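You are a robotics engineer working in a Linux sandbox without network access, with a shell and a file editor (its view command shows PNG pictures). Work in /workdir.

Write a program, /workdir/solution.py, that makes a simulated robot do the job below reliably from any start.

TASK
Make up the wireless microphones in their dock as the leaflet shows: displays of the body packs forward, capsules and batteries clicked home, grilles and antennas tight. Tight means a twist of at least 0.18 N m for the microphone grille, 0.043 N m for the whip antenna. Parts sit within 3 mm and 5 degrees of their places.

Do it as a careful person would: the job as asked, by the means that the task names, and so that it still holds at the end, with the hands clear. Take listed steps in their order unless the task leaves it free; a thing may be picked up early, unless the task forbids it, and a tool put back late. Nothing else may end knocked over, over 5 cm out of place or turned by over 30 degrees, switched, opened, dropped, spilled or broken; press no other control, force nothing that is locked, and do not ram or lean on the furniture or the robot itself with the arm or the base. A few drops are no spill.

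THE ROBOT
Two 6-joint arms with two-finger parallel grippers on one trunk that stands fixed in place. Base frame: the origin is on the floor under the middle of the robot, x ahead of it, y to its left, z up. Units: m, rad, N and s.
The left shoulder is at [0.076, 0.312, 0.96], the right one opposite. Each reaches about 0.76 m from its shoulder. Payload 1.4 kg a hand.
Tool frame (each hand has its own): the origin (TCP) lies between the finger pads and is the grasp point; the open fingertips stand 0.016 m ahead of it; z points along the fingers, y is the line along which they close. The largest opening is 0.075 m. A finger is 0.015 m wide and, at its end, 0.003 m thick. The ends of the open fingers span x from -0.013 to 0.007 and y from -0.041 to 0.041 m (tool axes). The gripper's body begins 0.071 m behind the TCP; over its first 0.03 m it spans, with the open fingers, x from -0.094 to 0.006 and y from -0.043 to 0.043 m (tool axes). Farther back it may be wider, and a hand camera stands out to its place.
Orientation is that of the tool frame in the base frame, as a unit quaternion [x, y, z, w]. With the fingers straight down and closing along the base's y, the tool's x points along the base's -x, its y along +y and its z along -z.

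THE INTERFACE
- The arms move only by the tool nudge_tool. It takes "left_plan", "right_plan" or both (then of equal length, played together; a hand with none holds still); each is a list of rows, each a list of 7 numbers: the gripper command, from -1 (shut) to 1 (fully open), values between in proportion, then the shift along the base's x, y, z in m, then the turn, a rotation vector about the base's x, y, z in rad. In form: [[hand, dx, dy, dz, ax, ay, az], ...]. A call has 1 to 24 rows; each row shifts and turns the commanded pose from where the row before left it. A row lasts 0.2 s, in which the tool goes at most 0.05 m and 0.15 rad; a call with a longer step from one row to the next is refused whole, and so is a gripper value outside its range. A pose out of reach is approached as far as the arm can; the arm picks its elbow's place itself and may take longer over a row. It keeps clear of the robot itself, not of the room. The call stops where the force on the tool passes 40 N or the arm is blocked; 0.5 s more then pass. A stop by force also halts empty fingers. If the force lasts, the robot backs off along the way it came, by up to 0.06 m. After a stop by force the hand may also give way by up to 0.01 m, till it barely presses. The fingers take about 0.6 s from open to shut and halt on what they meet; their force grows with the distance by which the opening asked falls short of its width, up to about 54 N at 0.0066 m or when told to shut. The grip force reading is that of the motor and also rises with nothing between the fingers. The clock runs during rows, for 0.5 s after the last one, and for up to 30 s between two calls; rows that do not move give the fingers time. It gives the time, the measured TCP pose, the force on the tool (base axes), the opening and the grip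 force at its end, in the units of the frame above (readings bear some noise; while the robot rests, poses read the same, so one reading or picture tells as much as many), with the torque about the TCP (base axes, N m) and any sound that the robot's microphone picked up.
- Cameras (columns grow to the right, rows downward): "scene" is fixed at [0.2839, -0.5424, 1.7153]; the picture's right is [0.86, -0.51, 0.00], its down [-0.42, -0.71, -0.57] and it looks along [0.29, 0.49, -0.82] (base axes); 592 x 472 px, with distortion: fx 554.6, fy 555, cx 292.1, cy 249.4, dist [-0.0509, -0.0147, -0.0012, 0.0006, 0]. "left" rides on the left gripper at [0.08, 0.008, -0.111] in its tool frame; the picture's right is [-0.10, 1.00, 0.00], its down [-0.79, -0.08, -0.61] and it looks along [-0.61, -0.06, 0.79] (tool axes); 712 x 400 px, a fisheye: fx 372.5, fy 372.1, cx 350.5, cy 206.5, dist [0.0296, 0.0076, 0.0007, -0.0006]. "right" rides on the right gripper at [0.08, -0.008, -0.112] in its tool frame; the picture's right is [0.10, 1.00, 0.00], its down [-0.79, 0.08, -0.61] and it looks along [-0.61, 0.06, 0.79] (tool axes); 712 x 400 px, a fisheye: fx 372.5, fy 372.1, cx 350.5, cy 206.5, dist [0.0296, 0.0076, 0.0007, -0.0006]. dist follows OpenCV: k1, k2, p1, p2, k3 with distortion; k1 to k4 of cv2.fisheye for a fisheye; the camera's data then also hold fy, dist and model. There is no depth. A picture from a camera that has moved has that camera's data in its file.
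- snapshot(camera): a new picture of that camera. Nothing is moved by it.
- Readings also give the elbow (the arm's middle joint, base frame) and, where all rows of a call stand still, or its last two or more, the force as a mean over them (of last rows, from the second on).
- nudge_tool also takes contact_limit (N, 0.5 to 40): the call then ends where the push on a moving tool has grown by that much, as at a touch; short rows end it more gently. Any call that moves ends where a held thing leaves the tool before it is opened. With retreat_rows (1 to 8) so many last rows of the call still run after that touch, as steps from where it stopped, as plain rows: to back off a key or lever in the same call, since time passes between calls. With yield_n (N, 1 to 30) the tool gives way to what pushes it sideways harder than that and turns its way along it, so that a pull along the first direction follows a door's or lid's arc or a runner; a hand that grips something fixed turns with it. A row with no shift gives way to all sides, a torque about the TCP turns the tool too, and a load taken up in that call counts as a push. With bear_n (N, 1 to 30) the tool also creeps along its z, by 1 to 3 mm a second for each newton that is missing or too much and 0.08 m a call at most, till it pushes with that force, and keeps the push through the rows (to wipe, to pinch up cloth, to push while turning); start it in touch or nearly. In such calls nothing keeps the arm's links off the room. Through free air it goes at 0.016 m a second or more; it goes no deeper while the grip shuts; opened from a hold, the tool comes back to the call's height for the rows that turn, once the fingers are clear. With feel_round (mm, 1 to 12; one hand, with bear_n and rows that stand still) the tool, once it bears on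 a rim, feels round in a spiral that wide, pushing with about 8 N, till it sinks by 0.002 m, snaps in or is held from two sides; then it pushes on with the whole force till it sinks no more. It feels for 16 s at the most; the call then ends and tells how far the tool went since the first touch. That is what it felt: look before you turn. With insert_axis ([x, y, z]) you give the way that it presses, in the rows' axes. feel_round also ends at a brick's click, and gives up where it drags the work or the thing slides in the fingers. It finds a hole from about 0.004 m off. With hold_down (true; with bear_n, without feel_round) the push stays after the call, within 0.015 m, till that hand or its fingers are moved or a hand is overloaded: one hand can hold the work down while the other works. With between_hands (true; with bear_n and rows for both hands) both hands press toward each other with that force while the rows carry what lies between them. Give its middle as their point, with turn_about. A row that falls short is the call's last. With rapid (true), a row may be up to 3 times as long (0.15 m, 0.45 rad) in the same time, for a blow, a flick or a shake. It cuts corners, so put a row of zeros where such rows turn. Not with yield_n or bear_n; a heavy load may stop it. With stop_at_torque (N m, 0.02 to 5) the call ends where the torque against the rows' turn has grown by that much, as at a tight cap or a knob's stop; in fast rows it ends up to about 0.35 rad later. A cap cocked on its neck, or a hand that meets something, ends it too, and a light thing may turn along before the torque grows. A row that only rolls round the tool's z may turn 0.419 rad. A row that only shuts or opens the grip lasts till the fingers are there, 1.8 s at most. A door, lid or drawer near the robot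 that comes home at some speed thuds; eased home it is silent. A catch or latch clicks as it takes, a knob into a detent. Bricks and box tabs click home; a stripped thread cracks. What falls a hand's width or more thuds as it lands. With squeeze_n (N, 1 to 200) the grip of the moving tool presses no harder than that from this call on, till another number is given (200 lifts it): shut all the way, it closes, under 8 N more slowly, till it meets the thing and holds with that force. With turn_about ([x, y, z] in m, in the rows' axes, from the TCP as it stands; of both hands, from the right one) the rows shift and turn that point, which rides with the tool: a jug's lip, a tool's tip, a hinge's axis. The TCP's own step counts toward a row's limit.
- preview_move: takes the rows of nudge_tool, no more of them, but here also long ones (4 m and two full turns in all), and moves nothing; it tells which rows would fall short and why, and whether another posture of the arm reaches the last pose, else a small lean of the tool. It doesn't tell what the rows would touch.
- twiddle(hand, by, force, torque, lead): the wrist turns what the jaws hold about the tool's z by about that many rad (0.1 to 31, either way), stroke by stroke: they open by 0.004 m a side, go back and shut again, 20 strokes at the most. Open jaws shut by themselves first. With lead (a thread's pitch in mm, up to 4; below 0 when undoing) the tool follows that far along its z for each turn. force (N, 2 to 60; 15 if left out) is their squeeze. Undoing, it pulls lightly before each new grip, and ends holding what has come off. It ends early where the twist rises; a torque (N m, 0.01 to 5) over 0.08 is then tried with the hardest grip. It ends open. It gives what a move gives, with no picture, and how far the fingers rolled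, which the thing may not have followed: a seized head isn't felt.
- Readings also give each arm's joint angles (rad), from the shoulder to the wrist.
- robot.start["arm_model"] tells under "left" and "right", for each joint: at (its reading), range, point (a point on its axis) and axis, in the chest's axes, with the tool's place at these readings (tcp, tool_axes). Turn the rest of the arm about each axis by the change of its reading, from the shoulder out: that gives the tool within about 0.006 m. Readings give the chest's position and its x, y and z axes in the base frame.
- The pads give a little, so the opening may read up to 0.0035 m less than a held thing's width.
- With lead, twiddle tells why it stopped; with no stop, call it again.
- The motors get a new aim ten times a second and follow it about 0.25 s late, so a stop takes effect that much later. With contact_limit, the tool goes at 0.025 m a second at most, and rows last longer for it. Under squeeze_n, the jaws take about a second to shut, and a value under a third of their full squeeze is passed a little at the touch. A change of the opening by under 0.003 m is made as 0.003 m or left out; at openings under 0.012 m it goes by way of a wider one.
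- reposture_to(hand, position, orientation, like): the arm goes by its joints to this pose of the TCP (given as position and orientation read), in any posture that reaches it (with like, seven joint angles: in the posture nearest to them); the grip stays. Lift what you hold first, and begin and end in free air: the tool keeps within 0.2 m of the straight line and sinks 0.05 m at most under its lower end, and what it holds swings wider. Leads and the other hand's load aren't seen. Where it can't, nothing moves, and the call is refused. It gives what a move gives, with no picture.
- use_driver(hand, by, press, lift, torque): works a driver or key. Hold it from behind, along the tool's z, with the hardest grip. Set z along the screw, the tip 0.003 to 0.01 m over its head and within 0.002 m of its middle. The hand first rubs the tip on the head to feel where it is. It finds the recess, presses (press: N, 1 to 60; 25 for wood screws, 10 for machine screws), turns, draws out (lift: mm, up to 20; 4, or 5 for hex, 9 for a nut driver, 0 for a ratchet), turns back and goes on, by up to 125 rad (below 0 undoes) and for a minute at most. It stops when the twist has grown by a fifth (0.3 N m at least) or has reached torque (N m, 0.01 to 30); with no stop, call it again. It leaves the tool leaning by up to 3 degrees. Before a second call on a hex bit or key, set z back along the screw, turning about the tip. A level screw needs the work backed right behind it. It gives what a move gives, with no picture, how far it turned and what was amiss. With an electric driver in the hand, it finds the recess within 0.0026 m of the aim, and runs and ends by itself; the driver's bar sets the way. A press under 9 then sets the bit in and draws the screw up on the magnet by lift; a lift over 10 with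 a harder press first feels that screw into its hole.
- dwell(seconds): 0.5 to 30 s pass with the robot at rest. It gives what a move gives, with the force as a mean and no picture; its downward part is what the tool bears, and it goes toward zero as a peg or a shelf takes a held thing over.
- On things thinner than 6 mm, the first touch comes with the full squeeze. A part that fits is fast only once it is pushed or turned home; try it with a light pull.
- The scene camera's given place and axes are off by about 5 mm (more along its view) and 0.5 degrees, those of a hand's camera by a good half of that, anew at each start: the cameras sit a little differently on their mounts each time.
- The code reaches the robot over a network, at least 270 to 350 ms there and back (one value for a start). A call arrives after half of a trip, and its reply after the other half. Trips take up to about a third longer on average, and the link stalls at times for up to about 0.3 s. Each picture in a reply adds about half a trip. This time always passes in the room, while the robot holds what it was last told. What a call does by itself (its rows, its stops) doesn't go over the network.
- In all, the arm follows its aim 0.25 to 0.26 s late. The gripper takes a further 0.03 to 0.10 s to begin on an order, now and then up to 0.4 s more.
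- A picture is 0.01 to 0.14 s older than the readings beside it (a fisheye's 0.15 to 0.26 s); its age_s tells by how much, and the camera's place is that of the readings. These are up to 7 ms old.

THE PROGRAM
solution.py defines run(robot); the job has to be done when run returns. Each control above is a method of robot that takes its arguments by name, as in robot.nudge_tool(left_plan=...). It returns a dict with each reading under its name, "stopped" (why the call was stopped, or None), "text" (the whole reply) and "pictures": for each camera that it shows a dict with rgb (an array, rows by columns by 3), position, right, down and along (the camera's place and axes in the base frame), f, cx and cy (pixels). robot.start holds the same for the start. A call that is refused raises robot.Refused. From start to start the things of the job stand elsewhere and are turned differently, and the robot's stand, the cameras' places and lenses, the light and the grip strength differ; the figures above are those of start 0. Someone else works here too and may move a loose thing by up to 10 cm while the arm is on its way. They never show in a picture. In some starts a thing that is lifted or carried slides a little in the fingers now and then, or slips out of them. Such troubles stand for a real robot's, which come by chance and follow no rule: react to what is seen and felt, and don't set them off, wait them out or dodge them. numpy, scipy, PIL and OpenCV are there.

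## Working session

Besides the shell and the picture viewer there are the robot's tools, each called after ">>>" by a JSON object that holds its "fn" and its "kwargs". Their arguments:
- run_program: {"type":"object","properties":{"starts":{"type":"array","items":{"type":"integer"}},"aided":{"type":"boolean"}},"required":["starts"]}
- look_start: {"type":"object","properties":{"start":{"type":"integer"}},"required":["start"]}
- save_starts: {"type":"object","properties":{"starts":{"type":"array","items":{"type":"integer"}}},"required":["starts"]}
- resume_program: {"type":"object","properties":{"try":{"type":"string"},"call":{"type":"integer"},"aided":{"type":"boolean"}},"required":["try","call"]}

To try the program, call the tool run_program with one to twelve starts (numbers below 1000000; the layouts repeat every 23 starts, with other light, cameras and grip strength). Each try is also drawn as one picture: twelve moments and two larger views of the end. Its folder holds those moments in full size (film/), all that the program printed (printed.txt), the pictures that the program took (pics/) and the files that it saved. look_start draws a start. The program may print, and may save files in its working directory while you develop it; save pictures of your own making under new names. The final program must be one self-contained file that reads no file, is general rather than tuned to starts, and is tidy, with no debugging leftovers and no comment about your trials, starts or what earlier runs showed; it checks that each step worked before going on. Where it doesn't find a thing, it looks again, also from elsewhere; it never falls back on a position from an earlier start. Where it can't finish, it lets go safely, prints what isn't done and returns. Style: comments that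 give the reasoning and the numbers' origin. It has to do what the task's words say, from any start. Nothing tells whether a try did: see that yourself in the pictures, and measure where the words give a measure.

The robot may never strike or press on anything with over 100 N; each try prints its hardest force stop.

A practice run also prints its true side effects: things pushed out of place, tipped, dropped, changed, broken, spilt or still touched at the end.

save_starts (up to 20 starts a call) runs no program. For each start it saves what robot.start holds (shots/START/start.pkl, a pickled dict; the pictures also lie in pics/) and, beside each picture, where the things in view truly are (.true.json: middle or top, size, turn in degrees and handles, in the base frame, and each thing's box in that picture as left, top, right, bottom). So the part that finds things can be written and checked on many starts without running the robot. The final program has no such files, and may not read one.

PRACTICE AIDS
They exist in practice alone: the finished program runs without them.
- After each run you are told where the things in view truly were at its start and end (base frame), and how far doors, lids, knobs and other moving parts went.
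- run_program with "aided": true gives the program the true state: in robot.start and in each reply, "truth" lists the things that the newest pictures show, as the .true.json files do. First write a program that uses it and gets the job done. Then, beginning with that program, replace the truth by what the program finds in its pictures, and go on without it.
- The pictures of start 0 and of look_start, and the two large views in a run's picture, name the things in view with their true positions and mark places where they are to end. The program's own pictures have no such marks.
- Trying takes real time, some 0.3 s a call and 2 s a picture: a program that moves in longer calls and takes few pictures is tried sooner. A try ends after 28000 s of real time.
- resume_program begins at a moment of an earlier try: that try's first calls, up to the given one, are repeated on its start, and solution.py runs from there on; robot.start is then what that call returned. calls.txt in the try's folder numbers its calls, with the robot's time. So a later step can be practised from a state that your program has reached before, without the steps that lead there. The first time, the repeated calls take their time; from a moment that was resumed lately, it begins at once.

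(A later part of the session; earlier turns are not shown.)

```bash
cd /workdir && sed -n 130,195p src/e_world.py; sed -n 195,236p src/b_shapes.py; sed -n 330,476p src/g_skills.py
```

```text
                    return out[1:] + middle + back[-2::-1]
        return None

    def distances(self):
        """How far each cell of the table is from each thing."""
        return {t: t.shape.distance(place(inverse(t.T), CELLS + 0.008 * UP)) for t in self.things}

    def blind_spot(self):
        """The middle of the widest patch of table that the present search has not accounted for, or None."""
        unknown = ~self.searched & (reach_to(CELLS) < 0.75) & inside(CELLS[self.bare][:, :2], CELLS[..., :2], 0.01)
        unknown &= np.min(list(self.distances().values()), 0) > 0.015
        width = cv2.distanceTransform(unknown.astype(np.uint8), cv2.DIST_L2, 5)
        spot = CELLS.reshape(-1, 3)[np.argmax(np.minimum(width, 3) - reach_to(CELLS))]
        self.searched |= np.linalg.norm(CELLS - spot, axis=-1) < 0.06
        return spot if unknown.any() else None

    def places(self, thing):
        """Poses in which a thing could be put down: the roomiest spot in each tile of the table, turned all ways."""
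        shape, apart = thing.shape, self.distances()
        table = (self.bare | (apart.pop(thing) < 0.015)).astype(np.uint8)
        free = np.min([(cv2.distanceTransform(table, cv2.DIST_L2, 5) - 1) * CELL, *apart.values()], 0)
        worth = np.where((reach_to(CELLS) < 0.62) & (CELLS[..., 0] > 0.24) & (np.abs(CELLS[..., 1]) < 0.6), free, 0)
        # A fallen part may have to be turned round as it lies before a hand can stand it up.
        as_fallen = [rest for rest in FALLS.get(shape, []) if shape not in ROUND and rest[2, :3] @ thing.T[2, :3] > 0.7]
        rests, poses = RESTS.get(shape, [UPRIGHT]) + as_fallen + TIPPING.get(shape, []) * int(thing.T[2, 2] < -0.3), []
        for _ in range(24):
            spot = CELLS.reshape(-1, 3)[np.argmax(np.minimum(worth, shape.radius + 0.03) - 0.01 * np.abs(CELLS[..., 1]))]
            worth[np.linalg.norm(CELLS - spot, axis=-1) < 0.1] = 0
            for rest in rests:
                headings = np.arange(0, 1 if shape in ROUND and rest is UPRIGHT else 360, 20) * DEG
                turned = resting(shape, rest, spot, headings)
                column, row = np.rint((place(turned, shape.skin) - CELLS[0, 0]) / CELL).astype(int).T[:2]
                poses += list(turned[free[row, column].min(0) > 0.012])
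        return poses

    def viewpoints(self, arm, points, cost, busy=()):
        """Postures from which the arm's camera sees all the points, the cheapest first.

        `cost` rates (azimuth of the camera from the points, its elevation, its distance); `busy` lists
        postures that the other arm is going to take meanwhile.
        """
        azimuth, elevation, distance, aside, roll = (a.ravel() for a in np.meshgrid(
            np.arange(0, 360, 15) * DEG, np.array([5, 20, 35, 50, 65, 80]) * DEG, (0.13, 0.16, 0.2, 0.25, 0.31, 0.4),
            np.array([-25, 0, 25]) * DEG, np.array([-80, -40, 0, 40, 80]) * DEG))
        # The fingers fill the picture's lower half, so the points are put 14 degrees above its middle.
        cameras = (shift(np.mean(points, 0)) @ leaning(azimuth + np.pi, np.pi / 2 - elevation) @ shift(0, 0, -distance)
                   @ rot_z(np.pi / 2 + roll) @ rot_y(aside) @ rot_x(-14 * DEG))
        q = arm.joints(cameras @ inverse(arm.camera.local))
        total = cost(azimuth, elevation, distance) + strain(q) + 0.5 * np.abs(aside)
        order = np.argsort(total)[:min(np.isfinite(total).sum(), 600)]
        centres, radii = arm.partner.balls()
        others = arm.partner.bodies() + [(t.shape, t.T) for t in self.things]
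        batches = [order[k:k + 30] for k in range(0, len(order), 30)]
        # First those from which a strip on either side of the points shows as well.
        for strip, batch in product((0.015, 0), batches):
            for theirs in (arm.partner.q, *busy):
                batch = batch[self.room(arm, q[batch], arm.width, partner=(theirs, WIDEST)) > 0.02] if len(batch) else batch
            for k in batch:
                view, across = View(arm.lens, cameras[k]), strip * unit(np.cross(UP, points[0] - cameras[k, :3, 3]))
                spots = np.vstack([points - across, points, points + across])
                pixels, away = view.project(spots), np.linalg.norm(spots - view.eye, axis=1)
                depth = render(view.eye, unit(spots - view.eye), others + arm.bodies(cameras[k] @ inverse(arm.camera.local)))[0]
                sight = view.eye + np.linspace(0, 1, 30)[:, None, None] * (points - view.eye)
                if (view.shows(pixels, 25).all() and (depth > away - 0.035).all()
                        and (np.linalg.norm(sight[:, :, None] - centres, axis=-1) > radii).all()):
                    yield q[k]
    return shift(0, 0, height_mm * MM) @ rot_y(np.pi / 2 - rise) @ rot_z(spin)


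def upside_down(shape):
    return shift(0, 0, shape.size[2]) @ rot_x(np.pi)


def rolled(tilt):
    """The grille on its ball, so many degrees from upright. The band stands out a millimetre."""
    return shift(0, 0, MM - place(rot_y(tilt * DEG), GRILLE.solids[0].corners)[:, 2].min()) @ rot_y(tilt * DEG)


# How each part may safely be put down (the handle's taper lifts its top a little), and how else it may
# come to lie when it falls.
UPRIGHT = np.eye(4)
RESTS = {HANDLE: [lying(15, 2 / 135)], CAPSULE: [lying(10), UPRIGHT], ANTENNA: [lying(6.4)],
         BATTERY: [lying(7, 0, np.pi / 2), UPRIGHT]}
FALLEN_PACK = [lying(12, 0, np.pi / 2), lying(15.7, 0, -np.pi / 2), lying(32), lying(32, 0, np.pi)]
FALLS = {CAPSULE: [upside_down(CAPSULE)], GRILLE: [rolled(facet) for facet in (90, 111, 133, 156, 180)],
         BATTERY: [upside_down(BATTERY), lying(18.1)], BLACK_PACK: FALLEN_PACK, BEIGE_PACK: FALLEN_PACK,
         **dict.fromkeys(RINGS, [lying(17.7)])}
# So near the table the hand can't turn a part from its head onto its foot, but onto its side. The capsule is let go
# short of lying, and tips over.
TIPPING = {CAPSULE: [lying(18, -20 * DEG)], GRILLE: FALLS[GRILLE][:2]}
ROUND = (HANDLE, *RINGS, CAPSULE, GRILLE, ANTENNA)
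# An antenna that drops as it is lifted may lie on its holder, or lean on that with its whip or with its thick end.
PROPPED = [lying(22.1), lying(6.4, 9 * DEG), lying(24.6, -14 * DEG), lying(32, -19 * DEG)]
ANTENNA_HOLES = shift(np.array([-62, -22, 22, 62]) * MM, 0, 4 * MM)  # in the holder, whichever way round it is


def same_pose(shape, A, B, within):
    """Whether two poses of a shape are about the same, but for its symmetry."""
    across = angle_between(A[:3, 0], B[:3, 0])
    across = 0 if shape in ROUND else min(across, np.pi - across) if shape in (BATTERY, HOLDER) else across
    return (np.linalg.norm(place(A, shape.centre) - place(B, shape.centre)) < within
            and max(across, angle_between(A[:3, 2], B[:3, 2])) < 25 * DEG)


def resting(shape, rest, xy, heading):
    """The pose of a part that rests in this way with its middle over a point of the table."""
    middle, xy = place(rest, shape.centre), np.asarray(xy)
    return shift(xy[..., 0], xy[..., 1], TABLE_Z) @ rot_z(heading) @ shift(-middle[0], -middle[1], 0) @ rest

    def tool_for(self, arm, T):
        """The tool pose that gives the held thing the pose T."""
        return T @ inverse(arm.load.local)

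    def held_grasp(self, arm):
        return Grasps([(inverse(arm.load.local), arm.load_width + MM, 0.0)])

    def carry_to(self, arm, T):
        """Bring the held thing to a pose in the air; if it has slid on the way, allow for that."""
        self.travel(arm, arm.joints(self.tool_for(arm, T)))
        self.check_load(arm)

    def unload(self, arm):
        print('   weight', arm.load and arm.load.name, arm.lag.estimate.x[arm.lag.weight])  # DEV
        arm.load = None
        arm.lag.carry(0)

    def back_off(self, arm):
        self.withdraw(arm, arm.T @ shift(0, 0, -BACK_OFF))

    def withdraw(self, arm, T):
        """Go straight toward a pose, as far as the arm reaches."""
        path = arm.line(T, arm.T)
        reachable = np.cumprod(joint_room(path) > 0).sum()
        arm.follow(path[:max(reachable, 1)], speed=0.5)

    def let_go(self, arm, spare):
        self.unload(arm)
        arm.open_to(arm.load_width + spare + 1.5 * MM)
        self.back_off(arm)
        arm.allow_for_strain()

    def relax(self, arm):
        """Stop pushing, and stay."""
        arm.follow([arm.q], free=False)
        arm.allow_for_strain()

    def lower(self, arm, tool):
        """Lower the tool to a pose, unless the held thing meets something before. Gives how far it stays above."""
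        self.creep(arm, lambda height: shift(0, 0, height) @ tool, -MM, 0)
        self.relax(arm)
        return (arm.T - tool)[2, 3]

    def leave_on_table(self, arm, T):
        thing = arm.load
        thing.rest_on(None, shift(*(thing.T - T)[:2, 3], 0) @ T, RESTING)
        thing.shake(2)
        thing.fell = True
        self.let_go(arm, APPROACH_GAP / 2)
        self.confirm(arm, thing)

    def put_down(self, arm, T, drop):
        """Set the held thing on the table; where the fingers would touch first, let it go `drop` above."""
        self.carry_to(arm, shift(0, 0, 0.03) @ T)
        # If this happens twice running, it is rather the thing that hangs lower than it seems.
        self.balked = self.lower(arm, self.tool_for(arm, shift(0, 0, drop) @ T)) > 9 * MM and not self.balked
        if self.balked:
            spot = np.linalg.norm(CELLS - T[:3, 3], axis=-1) < 0.06
            self.world.bare[spot] = self.world.searched[spot] = False
            self.withdraw(arm, shift(0, 0, 0.04) @ arm.T)
            raise Trouble('something lies where the %s was to be put' % arm.load.name)
        if arm.load.shape is CAPSULE and T[2, 2] < -0.3:
            T = resting(CAPSULE, RESTS[CAPSULE][0], arm.load.middle, np.arctan2(T[1, 2], T[0, 2]))
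        self.leave_on_table(arm, T)

    def put_back(self, arm, T):
        """Set a thing that has just been lifted from the pose T straight down again."""
        above = place(arm.load.T, arm.load.shape.skin)[:, 2].min() - TABLE_Z
        self.lower(arm, shift(0, 0, -max(above, 0)) @ arm.T)
        self.leave_on_table(arm, T)

    def set_aside(self, arm, wanted=()):
        """Put the held thing down in one of the wanted poses or, if it lies in the hand unfit for that, wherever it can go."""
        world, thing = self.world, arm.load
        a, grasp = world.arms.index(arm), self.held_grasp(arm)
        tries = [(wanted, drop) for drop in (0, 2, 5)]
        for poses, drop in tries + [(world.places(thing), drop) for drop in (0, 3, 8)]:
            stops = [Station(world, thing, shift(0, 0, drop * MM) @ T, grasps=grasp, toll=toll_for(thing, T)) for T in poses]
            for stop in sorted(stops, key=lambda stop: stop.best()[a, 0]):
                if stop.best()[a, 0] < NO and stop.check().best()[a, 0] < NO:
                    return self.put_down(arm, shift(0, 0, -drop * MM) @ stop.pose_for(a, 0), drop * MM)
        self.lay_down(arm)
        raise Trouble('the %s lay askew in the hand' % thing.name)

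    def lay_down(self, arm):
        """Bring the held thing as low over the table as it goes, let it settle as it likes, and count it as lost."""
        world, thing = self.world, arm.load
        spots = np.unique(place(np.array(world.places(thing) or [thing.T]), [thing.shape.centre])[:, 0, :2].round(2), axis=0)
        outward = np.arctan2(*(spots - BASE[arm.side][:2]).T[::-1])
        tools = (shift(*spots.T, TABLE_Z) @ leaning(outward, np.arange(-20, 61, 10)[:, None] * DEG)).reshape(-1, 4, 4)
        lowest = place(tools, np.vstack([place(thing.local, thing.shape.skin), *FINGER_SKINS]))[..., 2].min(1)
        tools = shift(0, 0, TABLE_Z + 3 * MM - lowest) @ tools
        q = arm.joints(tools)
        cost = strain(q) + 200 * place(tools @ thing.local, [thing.shape.centre])[:, 0, 2]
        cost[world.room(arm, q, arm.width + APPROACH_GAP, low=True) < MM] = NO
        if cost.min() < NO:
            self.travel(arm, arm.joints(shift(0, 0, 0.03) @ tools[cost.argmin()]))
            self.lower(arm, tools[cost.argmin()])
            self.lose(thing)
            self.let_go(arm, APPROACH_GAP)

    def plan(self, thing, seat):
        """Legs that bring a thing to its seat. Between close neighbours the jaws open less.

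        A grille that has rolled is only brought to stand on its collar: then its axis is known well enough for the thread.
        """
        stops = [Station(self.world, thing, T, toll=toll_for(thing, T)) for T in self.world.places(thing)]
        lift = 0.03 if thing.loose else FITS[thing.shape].entry + 0.01
        starts = [Station(self.world, thing, thing.T, lift, opening) for opening in (APPROACH_GAP, RELEASE_GAP)]
        goals = seat.stations(thing)
        if thing.may_roll and thing.T[2, 2] < 0.9:
            goals = sorted((stop.check() for stop in stops if stop.T[2, 2] > 0.9),
                           key=lambda stop: ((starts[0].check().best() + stop.best() + seat.tried).min(), np.isinf(stop.best()).sum()))
        return next((legs for goal in goals for start in starts if (legs := plan_legs(start, goal, stops, seat.tried))), None)

    def spin_for(self, arm, seat):
        """The best turn about the seat's axis with which the held thing can go in, or None."""
        a = self.world.arms.index(arm)
        return next((inverse(goal.T) @ goal.pose_for(a, 0) for goal in seat.stations(arm.load, self.held_grasp(arm))
                     if goal.check().best()[a, 0] < NO), None)

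    def fetch(self, things, seat):
        """Get one of the things into a hand that can seat it. Gives that arm and the part's spin on the seat, or None."""
        arms, stop = self.world.arms, []
        for step in range(14):
            self.clear_up(seat.base.root)
            arm = next((arm for arm in arms if arm.load), None)
            if arm:
                if arm.load in things and not stop and (spin := self.spin_for(arm, seat)) is not None:
                    return arm, spin
                self.set_aside(arm, stop)
                continue
            thing, legs = next(((t, legs) for t in things for legs in [self.plan(t, seat)] if legs), (things[0], None))
            if self.clear_up(thing, CLEAR_GRAIN if legs else CLEAR_GRAIN / 2):
                continue
            if not legs:
                return None
            a, g, start, end = legs[0]
            print('  legs', [(arms[l[0]].side, int(np.rint(TILTS[l[1] % len(TILTS)] / DEG)), int(l[1] // len(TILTS)), round(float(l[2].best()[l[0], l[1]]), 1), round(float(l[3].best()[l[0], l[1]]), 1)) for l in legs])  # DEV
            on_table = thing.parent is None
            seat.tried[a, g] += 0.5
            seat.tried[a, g % len(TILTS)::len(TILTS)] += 0.3
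            if self.pick(arms[a], thing, start, g) > 12 * MM and on_table and step < 6:
                self.put_back(arms[a], start.T)  # held by its very end, it would soon drop
            things, stop = [thing], [end.T] * (end.toll > 0)
        raise Trouble('the %s took too many grasps' % seat.shape.name)
```

```bash
cd /workdir && cat dev/dbg.py; cat dev/dry.py; ls runs; cat dev/prune.sh
```

```text
# ---------------- development helpers (not in the final program) ----------------
import pickle, time, os
np.set_printoptions(precision=1, suppress=True, linewidth=200)
TRUE_SHAPES = {'charging dock': DOCK, 'parts holder': HOLDER, 'microphone handle': HANDLE, 'red channel ring': RED_RING,
               'blue channel ring': BLUE_RING, 'microphone capsule': CAPSULE, 'microphone grille': GRILLE, 'whip antenna': ANTENNA,
               'slim battery': BATTERY, 'black body pack': BLACK_PACK, 'beige body pack': BEIGE_PACK, 'leaflet': LEAFLET}
def true_pose(t):
    shape = TRUE_SHAPES[t['name']]; yaw = t['yaw'] * DEG
    if shape is LEAFLET: return shift(*t['centre'][:2], TABLE_Z) @ rot_z(yaw) @ shift(0, -0.0965, 0)
    if t['tilt'] < 20:
        return shift(*t['centre'][:2], t['foot_top_z'][0]) @ rot_z(yaw) @ shift(-shape.centre[0], -shape.centre[1], 0)
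    return resting(shape, RESTS[shape][0], t['centre'], yaw + {HANDLE: 90, CAPSULE: 0, BATTERY: -90, ANTENNA: 0}[shape] * DEG)
def things_from_truth(world, truth):
    for t in truth:
        shape = TRUE_SHAPES.get(t['name'])
        if shape and not any(x.shape is shape and np.linalg.norm(x.middle[:2] - t['centre'][:2]) < .02 + .1*(x.shape is LEAFLET) for x in world.things):
            x = next(x for x in world.lost if x.shape is shape); world.lost.remove(x); world.things.append(x); x.rest_on(None, true_pose(t), RESTING)
def overlay(view, bodies, count, scale=2):
    im = cv2.resize(view.rgb, None, fx=scale, fy=scale, interpolation=cv2.INTER_CUBIC)
    e = Edges(view, bodies, range(count), 2.5)
    if len(e.owner):
        for u in (view.project(e.points(bodies)) + 0.5) * scale - 0.5:
            cv2.circle(im, (int(round(u[0] * 8)), int(round(u[1] * 8))), 5, (255, 255, 0), -1, cv2.LINE_8, 3)
    return im[::-1, ::-1] if view.fisheye else im
LIVE = not os.path.exists('NOTES.md')
class Spy:
    """Wraps the robot: logs calls."""
    def __init__(s, robot):
        s.r = robot; s.start = robot.start; s.Refused = robot.Refused; s.n = 0; s.truth = robot.start.get('truth'); s.t = 0
        if LIVE: s.f = open('log.pkl', 'wb'); pickle.dump(s.start, s.f)
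    def __getattr__(s, name):
        def call(**kw):
            if LIVE and s.t > CAP[0]: raise SystemExit('time cap')
            r = getattr(s.r, name)(**kw); s.n += 1
            if name == 'preview_move':
                if 'short by' in r['text']: print('   [%d] preview: %s' % (s.n, r['text'][:300].replace('\n', ' | ')))
                if LIVE: pickle.dump((s.n, name, kw, r, LOOKS[0] + 1), s.f)
                return r
            s.truth = r.get('truth'); s.last = r
            if name == 'snapshot': s.picture = r['pictures'][kw['camera']]
            if LIVE: pickle.dump((s.n, name, kw, {k: v for k, v in r.items() if k != 'pictures'}, LOOKS[0] + 1), s.f); s.f.flush()
            s.t = r.get('time', s.t)
            extra = [l for l in r['text'].split('\n') if 'short' in l or not l.startswith(('time', 'left', 'right', 'chest', 'taken'))]
            if name == 'nudge_tool' and (r['stopped'] or any(w in r['text'] for w in ('sound', 'short', 'heard', 'click'))): print('   [%d] %s' % (s.n, ' | '.join(extra)[:400]))
            return r
        return call
LOOKS, CAP = [0], [4600]
_look = World.look
def look_logged(self, arm=None):
    t0 = time.process_time(); before = {t: t.T for t in self.things}
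    seen = _look(self, arm); LOOKS[0] += 1; k = LOOKS[0]; view = self.view; side = arm.side if arm else 'scene'
    a = arm or self.arms[0]
    bodies = [(t.shape, t.T) for t in self.things] + a.bodies()[::-1] + a.partner.bodies()
    os.makedirs('ov' if LIVE else '/tmp/ov', exist_ok=True)
    cv2.imwrite(('ov/%03d.jpg' if LIVE else '/tmp/ov/%03d.jpg') % k, overlay(view, bodies, len(self.things) + 2)[..., ::-1])
    if LIVE: pickle.dump(dict(picture=self.robot.picture, T=view.T, bodies=[(s.name, T) for s, T in bodies], truth=self.robot.truth, width=a.width, side=side), open('ov/%03d.pkl' % k, 'wb'))
    bad = ['%s %.0f/%.2f' % (f.shape.name, n, a) for f, (n, a) in seen.items() if n > 8 and a < 0.6]
    news = ['-' + t.name for t in before if t not in self.things] + ['+' + t.name for t in self.things if t not in before] + ['~' + t.name for t in self.things if t in before and t.loose and not same_pose(t.shape, before[t], t.T, .008)]
    print('   look %d [%d] %s %.1fs' % (k, self.robot.n, side, time.process_time() - t0), 'poor:' + ', '.join(bad) if bad else '', ' '.join(news) if k > 2 else '')
    return seen
World.look = look_logged
def vs_truth(world, thing):
    c = [t for t in world.robot.truth or [] if TRUE_SHAPES.get(t['name']) is thing.shape]
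    if not c: return 'no truth'
    t = min(c, key=lambda t: np.linalg.norm(t['centre'] - thing.middle))
    return 'true %s c=%s z=%s yaw %s tilt %s; est-true %s' % (thing.name, t['centre'], t['foot_top_z'], t['yaw'], t['tilt'], (thing.middle - t['centre']) * 1e3)
def _ids(robot):
    ids = {k: v for k, v in globals().items() if isinstance(v, (Shape, Grasps, Fit)) or (isinstance(v, type) and v.__module__ == Shape.__module__)}
    ids.update({'f0': FINGERS[0], 'f1': FINGERS[1], 'robot': robot}); ids.update({'fit%d' % i: f for i, f in enumerate(FITS.values())}); return ids
def checkpoint(robot, obj):
    back = {id(v): k for k, v in _ids(robot).items()}
    class P(pickle.Pickler):
        def persistent_id(s, o): return back.get(id(o))
    obj.world.view = None; obj.looks = LOOKS[0]
    if LIVE:
        with open('ck%d.pkl' % robot.n, 'wb') as f: P(f).dump(obj)
    print('CHECKPOINT', robot.n)
def restore(robot, run, n):
    import glob; ids = _ids(robot)
    class U(pickle.Unpickler):
        def persistent_load(s, k): return ids[k]
    robot.n = n
    job = U(open(glob.glob('/workdir/runs/%s*/ck%d.pkl' % (run, n))[0], 'rb')).load(); LOOKS[0] = getattr(job, 'looks', 0)
    return job
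def tr(world, *things):
    out = []
    for thing in things:
        c = [t for t in world.robot.truth or [] if TRUE_SHAPES.get(t['name']) is thing.shape]
        t = min(c, key=lambda t: np.linalg.norm(t['centre'] - thing.middle)) if c else None
        out.append('%s(%.0f %.0f %.0f y%.0f t%.0f)' % (thing.name[:6], *np.array(t['centre']) * 1e3, t['yaw'], t['tilt']) if t else '-')
    return ' '.join(out)
import builtins
_OUT = []
def print(*a, **k):
    if not _OUT: _OUT.append(open('dbg.txt', 'w', buffering=1) if LIVE else None)
    builtins.print(*a, file=_OUT[0])
MISS = []; CHI = []
_learn = Lag.learn
def learn_logged(self, q, lean, lag, travelled):
    MISS.append(np.r_[travelled, jacobian(self.side, q)[:3] @ (self.at(q, lean) - lag) * 1e3]); return _learn(self, q, lean, lag, travelled)
Lag.learn = learn_logged
def lag_report(w):
    M = np.array(MISS); print('chi2 percentiles', np.percentile(CHI or [0], [50, 90, 97, 99, 99.8]))
    for lo, hi in ((0, .03), (.03, .3), (.3, 9)):
        m = M[(M[:, 0] >= lo) & (M[:, 0] < hi)]
        if len(m): print('moves %.2f-%.2f: n=%d rms' % (lo, hi, len(m)), np.sqrt((m[:, 1:] ** 2).mean(0)), 'max', np.abs(m[:, 1:]).max(0))
    for a in w.arms: print(a.side, a.lag.estimate.x[:24].reshape(4, 6) * 1e3)
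# kinematic dry run of the whole job from a surveyed state: python3 dev/dry.py [-v] [-fP] layouts...
import os; os.environ['OPENBLAS_NUM_THREADS']='1'
from fnd import *
import traceback
STARTS={n%23:n for n in (23,24,25,26,27,28,30,31,32,33,34,50,52,58,59,60,61,62,64,65,66,67,68,40)}
class DryRobot:
    class Refused(Exception): pass
    def __init__(s,start): s.start,s.n,s.t,s.truth,s.looks=start,0,0.,None,0
def surveyed(L):
    """A job whose world is the replayed survey of layout L."""
    p=f'/workdir/dev/cache/{L}.pkl'
    if not os.path.exists(p):
        if L==17: w=World(Fake(17)); w.bare=pickle.load(open('/workdir/dev/cache/16.pkl','rb'))[3]
        else: w=replay(STARTS[L])
        things_from_truth(w,w.robot.truth) if w.lost else None
        for t in w.all(ANTENNA): t.parent or t.rest_on(w.all(HOLDER)[0],inverse(w.all(HOLDER)[0].T)@t.T,RESTING)
        st=dict(w.robot.start); st.pop('truth',None)
        pickle.dump((st,w.estimate.x,w.estimate.cov,w.bare,[(t.name,t.T,t.parent is not None) for t in w.things],[(a.base.T,) for a in w.arms]),open(p,'wb'))
    st,x,cov,bare,things,_=pickle.load(open(p,'rb')); job=Job(DryRobot(st)); w=job.world; w.bare=bare
    n=next(i for i in range(len(x)) if i==np.r_[np.arange(len(x))[w.arms[1].play]].max())+1
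    w.estimate.x[:n]=x[:n]
    for name,T,on in sorted(things,key=lambda t:t[2]):
        t=next(t for t in w.lost if t.name==name); w.lost.remove(t); w.things.append(t); t.grain=0
        H=w.all(HOLDER)[0] if on else None
        t.rest_on(H,inverse(H.T)@T if on else T,RESTING)
    for a in w.arms: a.set_read(tool_at(a.side,a.home)); a.q=a.goal=a.command=a.home; a.aim=a.read
    w.all(DOCK)[0].seat=job.dock; job.dock.done=True
    return job,w
def seat_it(w,seat,thing):
    thing.seat=seat; thing.rest_on(seat.below.part,seat.home,seat.fit.play); seat.done=True
S=type('S',(),dict(w=None,p=0,rng=None,log=[],hidden={},v=False))
def note(*a,**k):
    s=' '.join(map(str,a))
    if S.v: print(s) if not s.startswith(('   stroke sq','   hop','   set in','   lowered','   seen','   creep','   result','CHECK')) else 0
    elif (not s.startswith((' ','==','CHECK')) or s.startswith(('  relocate','  drag l','  drag rig'))) and s not in S.log: S.log.append(s[:24] if 'reloc' in s else s)
def d_look(w,arm=None):
    w.robot.t+=1.5; w.robot.n+=1; w.robot.looks+=1
    view=w.view=View(arm.lens if arm else w.robot.start['pictures']['scene'],(arm.camera if arm else w.scene).T)
    for t,T in list(S.hidden.items()):
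        if view.shows(view.project(T[:3,3])) and arm:
            del S.hidden[t]
            if t in w.lost: w.lost.remove(t); w.things.append(t)
            t.rest_on(None,T,RESTING)
    return {t:(50,.9) for t in w.things if w.in_view(view,t)}
def d_play(a,rows,**o): a.robot.t+=.2*len(rows)+.9*(len(rows)//24+1); a.robot.n+=len(rows)//24+1
def put(a,q): a.q=a.goal=np.array(q); a.read=tool_at(a.side,a.q)
def d_follow(a,path,speed=1.,push=None,free=True,rest=0):
    P=np.vstack([a.q,path]); d_play(a,a.rows(path,speed,push)); w=S.w
    if free:
        fine=np.vstack([np.linspace(p,q,int(abs(q-p).max()/.03)+2) for p,q in zip(P,P[1:])])
        r=np.concatenate([w.room(a,fine[k:k+100],a.width) for k in range(0,len(fine),100)])
        if r.min()<min(-.002,r[0]-.001): 
            q=fine[r.argmin()][None]; who=max([None]+w.things,key=lambda t:w.room(a,q,a.width,instead={t:None})[0])
            note('HIT %s %.0f at %d/%d in %s'%(who and who.name,r.min()*1e3,r.argmin(),len(r),'<'.join('%s'%f.name for f in traceback.extract_stack()[-2:-6:-1])))
    put(a,path[-1])
    if a.load and len(P)>1 and abs(P[-1]-P[0]).max()>.3 and S.rng.random()<S.p and not a.load.seat:
        t=a.load; c=w.places(t); T=c[S.rng.integers(len(c))]; S.hidden[t]=T; a.width=0; note('(slip %s)'%t.name)
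    elif free and S.rng.random()<S.p/30: note('(held back)'); raise Trouble('injected')
def d_trim(a,change): d_play(a,[0,0]); put(a,a.q+change)
def d_open(a,width): a.grip=float(np.clip(2*width/WIDEST-1,-1,1)); a.width=min(width,WIDEST); d_play(a,[0]*3); a.torque=np.zeros(3); a.partner.torque=np.zeros(3)
def d_shut(a,sq): a.grip=-1.; a.width=a.width if a.load else 0; d_play(a,[0]*6)
def d_grip(h,a,t,width,sq,excess=0):
    a.shut(sq); a.width=width-.002; a.torque=np.array([0,0,.05+.4*(sq>20)])
def d_press(h,a,tool,point,travel): a.robot.t+=15; put(a,a.joints(tool)); return True
def stub():
    G['print']=note; G['checkpoint']=lambda *a:0
    World.look=d_look; Arm.follow,Arm.trim,Arm.open_to,Arm.shut,Arm.play_rows=d_follow,d_trim,d_open,d_shut,d_play
    Hands.grip=d_grip; Fitter.press=d_press
if __name__=='__main__':
    stub(); S.v='-v' in sys.argv; S.p=next((float(a[2:]) for a in sys.argv if a.startswith('-f')),0)
    first=next((int(a[2:]) for a in sys.argv if a.startswith('-s')),0)
    for L in (int(a) for a in sys.argv[1:] if a[0]!='-'):
        job,w=surveyed(L); S.w,S.log,S.hidden,S.rng=w,[],{},np.random.default_rng(L+int(S.p*1000)); t0=time.process_time()
        for seat in job.seats[1:first]: seat_it(w,seat,min(job.loose(seat),key=lambda t:np.linalg.norm(t.middle-seat.at(0)[:3,3])))
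        try: job.work()
        except Exception: S.log.append('CRASH '+" ; ".join(l.strip() for l in traceback.format_exc().splitlines() if "^^" not in l)[-500:])
        print('L%d cpu %.0f t %.0f looks %d:'%(L,time.process_time()-t0,w.robot.t,w.robot.looks),' | '.join(S.log),flush=True)
002_start1
004_start0
005_start15
006_start15
007_start0
007_start17
008_start17
009_start17
010_start17
011_start17
012_start17
017_start17
018_start17
019_start17
020_start17
021_start17
028_start17
029_start17
030_start17
031_start17
032_start17
033_start17
034_start17
035_start17
037_start17
038_start17
039_start23
039_start24
039_start25
039_start26
039_start27
039_start28
039_start29
039_start30
039_start31
039_start32
039_start33
039_start34
041_start50
041_start52
041_start58
041_start59
041_start60
041_start61
041_start62
041_start64
041_start65
041_start66
041_start67
041_start68
044_start0
045_start0
045_start17
048_start20
049_start20
050_start102
050_start107
050_start112
050_start94
050_start95
050_start96
051_start112
051_start94
051_start96
052_start94
052_start96
053_start94
054_start115
054_start116
054_start117
054_start118
054_start119
054_start121
054_start123
054_start124
054_start125
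054_start126
054_start128
054_start135
055_start123
056_start147
056_start157
056_start159
057_start161
057_start162
057_start163
057_start164
057_start165
057_start166
057_start167
057_start168
057_start169
057_start170
057_start171
057_start172
058_start173
058_start174
058_start175
058_start176
058_start177
058_start178
058_start179
058_start180
058_start181
058_start182
059_start173
059_start174
059_start175
059_start176
059_start178
059_start180
059_start181
059_start182
#!/bin/sh
for d in "$@"; do find "$d" -mindepth 1 -maxdepth 1 ! -name dbg.txt ! -name printed.txt ! -name calls.txt -exec rm -rf {} +; done
```

```bash
cd /workdir; cat dev/st.py; grep -v "^   " runs/059_start173/dbg.txt | cut -c1-200 | head -60; echo; grep -v "^   " runs/059_start176/dbg.txt | cut -c1-200 | tail -30
```

```text
# state(run,src,look): replay to just after a look with the run's src (cached), then load it with the PRESENT src
from rp import *
import pickle,os
class Stop(BaseException): pass
def present():
    G={}; s=''.join(open(f).read() for f in sorted(glob.glob('src/[a-y]_*.py'))+['dev/dbg.py']); open('/tmp/new.py','w').write(s); exec(compile(s,'/tmp/new.py','exec'),G); return G
def state(run,src,look):
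    f='/tmp/st_%s_%d.pkl'%(run,look)
    if not os.path.exists(f):
        G,job=setup(run,src,look); old=G['World'].look
        def lk(w,*a,**k):
            r=old(w,*a,**k)
            if G['LOOKS'][0]>=look: raise Stop
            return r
        G['World'].look=lk
        try: job.work()
        except Stop: pass
        back={id(v):k for k,v in G['_ids'](job.world.robot).items()}
        class Pk(pickle.Pickler):
            def persistent_id(s,o): return back.get(id(o))
        job.world.view=None; job.call=job.world.robot.n; job.seen={}
        with open(f,'wb') as fh: Pk(fh).dump(job)
    G=present(); robot=G['Spy'](Tape(run,0)); ids=G['_ids'](robot)
    class U(pickle.Unpickler):
        def persistent_load(s,k): return ids[k]
    job=U(open(f,'rb')).load(); robot.r=Tape(run,job.call); robot.n=job.call; G['LOOKS'][0]=look
    return G,job
== the dock  t=0
== CH1 handle  t=78
  legs [('left', 110, 3, 0.4, 1.6), ('right', 60, 3, 2.0, 1.1)]
  legs [('right', 60, 3, 0.8, 1.1)]
== CH1 grille  t=188
  legs [('right', 45, 0, 0.4, 1.0)]
CH1 grille: the right arm was stopped: stopped in row 3 (right hand): the held thing left the tool; the commanded pose is now the measured one
the grille slipped out of the right hand
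== CH1 grille  t=223
  legs [('right', 40, 0, 0.4, 1.1)]
INJECTED drop of grille grille(640 -426 767 y-107 t90)
CH1 grille: (injected)
the grille slipped out of the right hand
== CH1 grille  t=264
  drag grille 7 0.08 [0.4 0.5 0.4 0.9 0.4 0.4 0.7]
  drag right tilt 30 roll -98 [-9.4 28.  54.8] [-69.3 -40.    0. ] grille(640 -426 767 y-107 t90)
  drag grille 7 0.08 [0.9 0.5 0.4 0.4 0.5 0.4 0.5 0.5 0.4]
  drag right tilt 30 roll 73 [-8.8  0.4 67. ] [-56.6  56.6   0. ] grille(614 -453 767 y-123 t90)
  drag grille 7 0.08 [0.4 0.4]
  drag right tilt 15 roll -48 [ -7.6 -26.3  35.1] [-40.   69.3   0. ] grille(547 -420 767 y-70 t90)
  drag grille 7 0.08 []
  drag grille 7 0.14 []
  drag grille 7 0.2 []
  drag grille 7 0.26 []
  drag dock 4 0.04 [0.4 0.4 0.4 0.4 0.4 0.4 0.4 0.4 0.4 0.4 0.4 0.4 0.4 0.4 0.4 0.4 0.4 0.4 0.4 0.4 0.4 0.4 0.4 0.4 0.4 0.4 0.4 0.4 0.4 0.4 0.4 0.4 0.4 0.4 0.4 0.4 0.4 0.4 0.4 0.4 0.4 0.4 0.4]
  drag left tilt 41 roll -37 [153.7   2.   24. ] [34.6 20.   0. ] dock(630 -160 765 y98 t0)
  drag grille 7 0.08 []
  drag grille 7 0.14 []
  drag grille 7 0.2 []
  drag grille 7 0.26 []
  drag dock 1 0.04 [0.4 0.4 0.4 0.4 0.4 0.4 0.4 0.4 0.4 0.4 0.4 0.4]
  drag left tilt 41 roll -23 [153.7   2.   24. ] [20.  34.6  0. ] dock(650 -141 765 y88 t0)
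CH1 grille: the left arm did not get where it was sent
== CH1 grille  t=654
  drag grille 7 0.08 []
  drag grille 7 0.14 []
  drag grille 7 0.2 []
  drag grille 7 0.26 []
  drag dock 1 0.04 [0.4 0.4 0.4 0.4 0.4 0.4 0.4 0.4 0.4]
  drag left tilt 40 roll -13 [153.7   2.   24. ] [-20.   34.6   0. ] dock(657 -95 765 y82 t0)
  drag grille 7 0.08 []
  drag grille 7 0.14 []
  drag grille 7 0.2 []
  drag grille 7 0.26 []
  drag dock 2 0.04 [0.4 0.4 0.4 0.4 0.4 0.4 0.4 0.4 0.4]
  drag left tilt 41 roll -15 [153.7   2.   24. ] [-28.3 -28.3   0. ] dock(639 -57 765 y87 t0)
  drag grille 7 0.08 []
  drag grille 7 0.14 []
  drag grille 7 0.2 []
  drag grille 7 0.26 []
  drag dock 4 0.04 [0.4 0.4 0.4 0.4 0.4 0.4 0.4 0.4]
  drag left tilt 31 roll -20 [153.7   6.   24. ] [-34.6 -20.    0. ] dock(633 -59 765 y89 t0)
  drag grille 7 0.08 []
  drag grille 7 0.14 []
  drag grille 7 0.2 []
  drag grille 7 0.26 []
  drag dock 6 0.04 [0.4 0.4 0.4 0.4 0.4 0.4 0.4 0.4 0.4 0.4 0.4 0.4 0.4 0.4 0.4 0.4 0.4 0.4 0.4 0.4 0.4 0.4 0.4 0.4 0.4 0.4 0.4 0.4 0.4 0.4 0.4 0.4 0.4 0.4 0.4 0.4 0.4 0.4 0.4 0.4 0.4 0.4 0.4 0.4 0.4 
 0.4]
  drag left tilt 31 roll -34 [153.7   6.   24. ] [40.  0.  0.] dock(604 -70 765 y101 t0)
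  drag grille 7 0.08 []

CH1 grille: (injected)
the grille slipped out of the right hand
== CH1 grille  t=183
  legs [('right', -30, 0, 0.5, 1.9)]
== CH3 black pack  t=260
  legs [('right', -15, 8, 0.4, 1.7), ('right', 10, 10, 1.7, 1.3)]
  legs [('right', 10, 10, 0.5, 1.3)]
== CH3 antenna  t=401
  legs [('left', 55, 5, 0.6, 0.9)]
INJECTED drop of antenna antenn(312 -383 788 y-64 t0)
CH3 antenna: (injected)
the antenna slipped out of the left hand
== CH3 antenna  t=449
CH3 antenna: the antenna is gone from its place
== CH3 antenna  t=493
  drag antenna 11 0.08 []
  drag antenna 11 0.14 []
  drag antenna 11 0.2 []
  drag antenna 11 0.26 []
  drag antenna 11 0.08 []
  drag antenna 11 0.14 []
CH3 antenna: no grasp brings it to its place
== CH3 antenna  t=532
  drag antenna 11 0.08 []
  drag antenna 11 0.14 []
  drag antenna 11 0.2 []
  drag antenna 11 0.26 []
  drag antenna 11 0.08 []
  drag antenna 11 0.14 []
CH3 antenna: no grasp brings it to its place
```

```bash
cd /workdir && cat dev/drops.py; grep -n "look " runs/059_start173/dbg.txt | sed -n '40,75p' | cut -c1-160; grep -v "^   " runs/059_start181/dbg.txt | cut -c1-200 | head -70
```

```text
def run(robot):
    job = Job(Spy(robot)); CAP[0] = 1500
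    rng = np.random.default_rng(int(robot.start['left_position'][0] * 1e4)); plain = Hands.travel; met = set()
    def travel(h, arm, q):
        if arm.load and arm.load not in met:
            met.add(arm.load)
            if arm.load.shape in (GRILLE, ANTENNA) and (route := h.world.route(arm, q)):
                path = np.vstack([np.linspace(a, b, int(abs(b - a).max() / .03) + 2)[1:] for a, b in zip([arm.goal] + route, route)])
                high = np.nonzero(arm.tool(path)[:, 2, 3] > arm.T[2, 3] + rng.uniform(.02, .08))[0]
                k = min(list(high[:1]) + [int(len(path) * rng.uniform(.15, .55))])
                arm.follow(path[:k + 1]); arm.open_to(min(arm.width + .012, WIDEST)); arm.shut(30)
                print('INJECTED drop of', arm.load.name, tr(h.world, arm.load))
                job.loose = lambda seat, t=arm.load: [x for x in Job.loose(job, seat) if x is t or x.shape is not t.shape]
                raise Trouble('(injected)')
        return plain(h, arm, q)
    Hands.travel = travel
    Job.screw = lambda job, seat: None
    global checkpoint; checkpoint = lambda *a: None
    for i in (0, 1, 7, 9, 11):
        job.attend_to(job.seats[i])
    job.clear_hands(put_down=True)
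    builtins.print('t=%.0f calls=%d looks=%d done=%s' % (job.world.robot.t, job.world.robot.n, LOOKS[0], [s.name for s in job.seats if s.done]))
97:   look 40 [207] scene 0.5s  
98:   look 41 [210] right 0.6s poor:grille 18/0.23 
99:   look 42 [213] right 2.5s poor:capsule 8/0.50 
102:   look 43 [219] right 1.5s  
103:   look 44 [222] right 0.1s  
118:   look 45 [246] right 2.6s  ~grille
122:   look 46 [250] right 1.6s  
123:   look 47 [252] right 0.4s  
144:   look 48 [281] right 2.6s poor:handle 24/0.56 ~grille
152:   look 49 [287] left 0.1s  
153:   look 50 [291] left 0.1s  
170:   look 51 [322] scene 0.8s  
171:   look 52 [325] right 0.5s  
179:   look 53 [331] left 0.1s  
180:   look 54 [335] left 0.7s poor:handle 129/0.57 
204:   look 55 [369] scene 0.6s  
206:   look 56 [372] right 0.5s  
213:   look 57 [378] left 0.1s  
214:   look 58 [384] left 0.5s poor:handle 109/0.56 
255:   look 59 [437] scene 0.7s  
256:   look 60 [440] right 0.6s  
264:   look 61 [446] left 0.1s  
265:   look 62 [448] left 0.1s  
304:   look 63 [498] scene 0.9s  
305:   look 64 [501] right 0.4s  
313:   look 65 [507] left 0.1s  
314:   look 66 [510] left 0.1s  
326:   look 67 [534] scene 0.7s  ~dock
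327:   look 68 [537] right 0.4s  
336:   look 69 [543] left 0.1s  
337:   look 70 [546] left 1.1s poor:handle 166/0.59 
351:   look 71 [573] scene 0.8s  ~dock
352:   look 72 [576] right 0.5s poor:battery 13/0.52 
360:   look 73 [582] left 0.1s  
361:   look 74 [584] left 0.1s  
373:   look 75 [607] scene 0.7s  ~dock
== the dock  t=0
== CH1 handle  t=71
  legs [('left', 65, 3, 0.5, 1.2)]
== CH1 grille  t=128
  legs [('left', 30, 0, 0.4, 1.0)]
INJECTED drop of grille grille(433 208 767 y-127 t90)
CH1 grille: (injected)
the grille slipped out of the left hand
== CH1 grille  t=177
  drag grille 14 0.08 [0.4 0.4 0.4]
  drag left tilt 15 roll 37 [-9.5 22.6 51.7] [-80.   0.   0.] grille(433 208 767 y-127 t90)
  drag grille 14 0.08 [0.4 0.4]
  drag right tilt 30 roll 93 [-8.2 24.1 58.7] [-80.   0.   0.] grille(413 186 766 y-114 t90)
  drag grille 14 0.08 [0.4 0.8]
  drag left tilt 15 roll -24 [ -7.3 -26.7  22.2] [ 0. 80.  0.] grille(352 165 766 y-74 t90)
  drag grille 14 0.08 []
  drag grille 14 0.14 []
  drag grille 14 0.2 []
  drag grille 14 0.26 []
  drag dock 1 0.04 [0.4 0.4 0.4 0.4 0.4 0.4 0.4 0.4 0.4 0.4 0.4 0.4 0.4]
  drag left tilt 30 roll 40 [30. 37. 24.] [20.  34.6  0. ] dock(581 122 765 y-58 t0)
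  drag grille 14 0.08 []
  drag grille 14 0.14 []
  drag grille 14 0.2 []
  drag grille 14 0.26 []
  drag dock 1 0.04 [0.4 0.4 0.4 0.4 0.4 0.4 0.4]
  drag left tilt 30 roll 28 [30. 37. 24.] [-34.6 -20.    0. ] dock(604 165 765 y-41 t0)
  drag grille 14 0.08 []
  drag grille 14 0.14 []
  drag grille 14 0.2 []
  drag grille 14 0.26 []
  drag dock 5 0.04 [0.4 0.4 0.4 0.4 0.4 0.4 0.4 0.4 0.4 0.4 0.4 0.4 0.4 0.4 0.4 0.4 0.4 0.4 0.4 0.4 0.4 0.4 0.4 0.4 0.4 0.4 0.4 0.4 0.4 0.4 0.4 0.4 0.4 0.4 0.4 0.4 0.4 0.4 0.4 0.4 0.4 0.4 0.4 0.4 0.4 
 0.4 0.4 0.4 0.4 0.4 0.4 0.4 0.4 0.4]
  drag left tilt 30 roll 45 [30. 37. 24.] [38.6 10.4  0. ] dock(538 145 765 y-61 t0)
CH1 grille: no grasp brings it to its place
== CH1 grille  t=637
  drag grille 14 0.08 []
  drag grille 14 0.14 []
  drag grille 14 0.2 []
  drag grille 14 0.26 []
  drag dock 1 0.04 [0.4 0.4 0.4 0.4 0.4 0.4 0.4 0.4]
  drag left tilt 30 roll 34 [30. 37. 24.] [-38.6 -10.4   0. ] dock(591 150 765 y-49 t0)
  drag grille 14 0.08 []
  drag grille 14 0.14 []
  drag grille 14 0.2 []
  drag grille 14 0.26 []
  drag dock 6 0.04 [0.4 0.4 0.4 0.4 0.4 0.4 0.4 0.4 0.4 0.4 0.4 0.4 0.4 0.4 0.4 0.4 0.4 0.4 0.4 0.4 0.4 0.4 0.4 0.4 0.4 0.4 0.4 0.4 0.4 0.4 0.4 0.4 0.4 0.4 0.4 0.4 0.4 0.4 0.4 0.4 0.4 0.4 0.4 0.4 0.4 
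 0.4 0.4 0.4 0.4 0.4 0.4 0.4 0.4 0.4 0.4 0.4 0.4 0.4 0.4 0.4 0.4 0.4 0.4 0.4 0.4 0.4]
  drag left tilt 40 roll 42 [112.  37.  24.] [40.  0.  0.] dock(528 145 765 y-67 t0)
  drag grille 14 0.08 []
  drag grille 14 0.14 []
  drag grille 14 0.2 []
  drag grille 14 0.26 []
  drag dock 3 0.04 [0.4 0.4 0.4 0.4 0.4 0.4 0.4 0.4 0.4 0.4 0.4 0.4 0.4 0.4 0.4 0.4 0.4 0.4 0.4 0.4 0.4 0.4 0.4 0.4 0.4 0.4 0.4 0.4 0.4 0.4 0.4 0.4 0.4 0.4 0.4 0.4 0.4 0.4 0.4 0.4 0.4 0.4]
  drag left tilt 30 roll 42 [34. 37. 24.] [38.6 10.4  0. ] dock(559 139 765 y-59 t0)
  drag grille 14 0.08 []
  drag grille 14 0.14 []
  drag grille 14 0.2 []
  drag grille 14 0.26 []
  drag dock 2 0.04 [0.4 0.4 0.4 0.4 0.4 0.4 0.4 0.4 0.4]
  drag left tilt 30 roll 35 [34. 37. 24.] [-38.6 -10.4   0. ] dock(590 149 765 y-50 t0)
  drag grille 14 0.08 []
  drag grille 14 0.14 []
  drag grille 14 0.2 []
  drag grille 14 0.26 []
  drag dock 6 0.04 [0.4 0.4 0.4 0.4 0.4 0.4 0.4 0.4 0.4 0.4 0.4 0.4 0.4 0.4 0.4 0.4 0.4 0.4 0.4 0.4 0.4 0.4 0.4 0.4 0.4 0.4 0.4 0.4 0.4 0.4 0.4 0.4 0.4 0.4 0.4 0.4 0.4 0.4 0.4 0.4 0.4 0.4 0.4 0.4 0.4 
 0.4 0.4 0.4 0.4 0.4 0.4 0.4 0.4 0.4 0.4 0.4 0.4 0.4]
  drag left tilt 40 roll 43 [112.  37.  24.] [40.  0.  0.] dock(532 143 765 y-68 t0)
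  drag grille 14 0.08 []
  drag grille 14 0.14 []
```

```bash
cd /workdir && export OPENBLAS_NUM_THREADS=1 PYTHONPATH=$PYTHONPATH:dev; grep -n "look \|== \|drag grille" runs/059_start173/dbg.txt | sed -n '28,48p' | cut -c1-120; grep -n "look \|== \|drag grille" runs/059_start181/dbg.txt | sed -n '20,42p' | cut -c1-120;  grep -n "look \|== \|drag antenna" runs/059_start176/dbg.txt | tail -42 | cut -c1-120
```

```text
46:   look 26 [109] right 0.1s  
49:   look 27 [113] right 0.1s  
51:== CH1 grille  t=188
53:   look 28 [121] right 0.8s  
54:   look 29 [124] right 0.6s  
59:   look 30 [136] scene 1.5s  +grille
60:== CH1 grille  t=223
61:   look 31 [139] right 2.7s  
63:   look 32 [143] right 0.4s  
64:   look 33 [147] right 0.5s  
65:   look 34 [151] right 0.2s  
70:   look 35 [160] scene 1.7s  +grille
71:== CH1 grille  t=264
72:   look 36 [163] right 1.6s  
73:  drag grille 7 0.08 [0.4 0.5 0.4 0.9 0.4 0.4 0.7]
75:   look 37 [169] right 2.1s poor:dock 93/0.36 
76:   look 38 [175] right 0.6s poor:dock 61/0.36 
95:   look 39 [204] right 1.9s  ~grille
97:   look 40 [207] scene 0.5s  
98:   look 41 [210] right 0.6s poor:grille 18/0.23 
99:   look 42 [213] right 2.5s poor:capsule 8/0.50 
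23:   look 18 [63] left 0.1s  
31:   look 19 [75] right 0.1s  
32:   look 20 [76] left 0.2s  
35:   look 21 [80] left 0.1s  
37:== CH1 grille  t=128
39:   look 22 [86] left 1.7s poor:black pack 283/0.52 
40:   look 23 [90] left 2.8s poor:black pack 318/0.59 
41:   look 24 [98] left 1.1s  
47:   look 25 [107] scene 1.8s  +grille
48:== CH1 grille  t=177
49:   look 26 [110] left 1.7s  
50:  drag grille 14 0.08 [0.4 0.4 0.4]
52:   look 27 [114] left 2.7s  
53:   look 28 [117] left 0.2s  
67:   look 29 [138] left 2.5s  ~grille
69:  drag grille 14 0.08 [0.4 0.4]
71:   look 30 [146] right 2.0s  
72:   look 31 [148] right 0.5s  
88:   look 32 [180] left 2.5s  ~grille
90:  drag grille 14 0.08 [0.4 0.8]
92:   look 33 [184] left 0.9s  
93:   look 34 [186] left 0.6s  
108:   look 35 [209] left 1.8s  
78:   look 45 [189] right 0.4s  
79:   look 46 [192] right 0.6s poor:handle 107/0.00 
86:   look 47 [202] right 0.6s poor:handle 107/0.47 ~handle
91:   look 48 [208] right 0.9s poor:capsule 39/0.33, handle 141/0.31 
95:   look 49 [211] right 1.0s poor:capsule 50/0.44, handle 122/0.38 
100:   look 50 [215] right 0.9s poor:capsule 40/0.27, handle 116/0.02 
101:   look 51 [218] right 0.9s  
102:   look 52 [221] left 0.6s  
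103:   look 53 [222] right 0.1s  
104:   look 54 [224] left 0.1s  
105:   look 55 [225] right 0.3s poor:black pack 240/0.52 
107:   look 56 [229] left 0.1s  
108:   look 57 [230] right 0.2s  
115:   look 58 [245] left 0.1s  
116:   look 59 [246] right 0.3s  
119:   look 60 [250] right 0.2s  
121:== CH3 antenna  t=401
123:   look 61 [256] left 0.4s  
124:   look 62 [259] left 0.4s  
125:   look 63 [267] left 0.3s poor:battery 87/0.05 
130:   look 64 [278] scene 1.3s poor:antenna 25/0.56 +antenna
131:== CH3 antenna  t=449
132:   look 65 [281] right 1.6s poor:blue ring 28/0.13, handle 62/0.00, antenna 53/0.36 
133:   look 66 [288] left 2.1s  -antenna
135:   look 67 [293] scene 1.2s  +antenna
136:== CH3 antenna  t=493
137:   look 68 [296] right 1.7s poor:antenna 69/0.47 
138:  drag antenna 11 0.08 []
139:  drag antenna 11 0.14 []
140:  drag antenna 11 0.2 []
141:  drag antenna 11 0.26 []
142:  drag antenna 11 0.08 []
143:  drag antenna 11 0.14 []
145:   look 69 [299] scene 0.4s  
146:== CH3 antenna  t=532
147:  drag antenna 11 0.08 []
148:  drag antenna 11 0.14 []
149:  drag antenna 11 0.2 []
150:  drag antenna 11 0.26 []
151:  drag antenna 11 0.08 []
152:  drag antenna 11 0.14 []
154:   look 70 [300] scene 0.6s  ~antenna
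```

```bash
cd /workdir && export OPENBLAS_NUM_THREADS=1 PYTHONPATH=$PYTHONPATH:dev; cat > dev/t81.py <<'E'
from st import *
import time
for run,look in (('059_start173',36),('059_start181',26)):
    G,job=state(run,'dev/src_059',look); globals().update({k:v for k,v in G.items() if k not in('print','state') and not k.startswith('__')}); w=job.world
    t=next(t for t in w.all(GRILLE) if t.T[2,2]<.9); seat=job.seats[7]
    print(run,t.middle*1e3,t.T[:3,2],t.may_roll)
    s=Station(w,t,t.T).check(); n=len(TILTS)
    for a in (0,1): print(' start',a,[(int(round(TILTS[g%n]/DEG)),g//n,round(float(s.best()[a,g]),1)) for g in np.nonzero(s.best()[a]<NO)[0]])
    t0=time.time(); P=w.places(t); st=[Station(w,t,T,toll=1.2).check() for T in P if T[2,2]>.9]; b=np.min([x.best() for x in st],0)
    for a in (0,1): print(' upright',a,len(P),len(st),[(int(round(TILTS[g%n]/DEG)),g//n,round(float(b[a,g]),1)) for g in np.nonzero(b[a]<NO)[0]])
    t0=time.time(); legs=job.plan(t,seat); print(' legs',legs and [(l[0],int(np.rint(TILTS[l[1]%n]/DEG)),l[1]//n,(l[3].T[:3,3]*1e3).round(),l[3].T[:3,2].round(1)) for l in legs],time.time()-t0)
E
python3 dev/t81.py 2>&1 | grep -v "^   \|^==\|^  legs\|CHECK" | tail -30
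```

```text
Traceback (most recent call last):
  File "/workdir/dev/t81.py", line 4, in <module>
  File "/workdir/dev/st.py", line 10, in state
  File "/workdir/dev/rp.py", line 7, in setup
ValueError: max() iterable argument is empty
```

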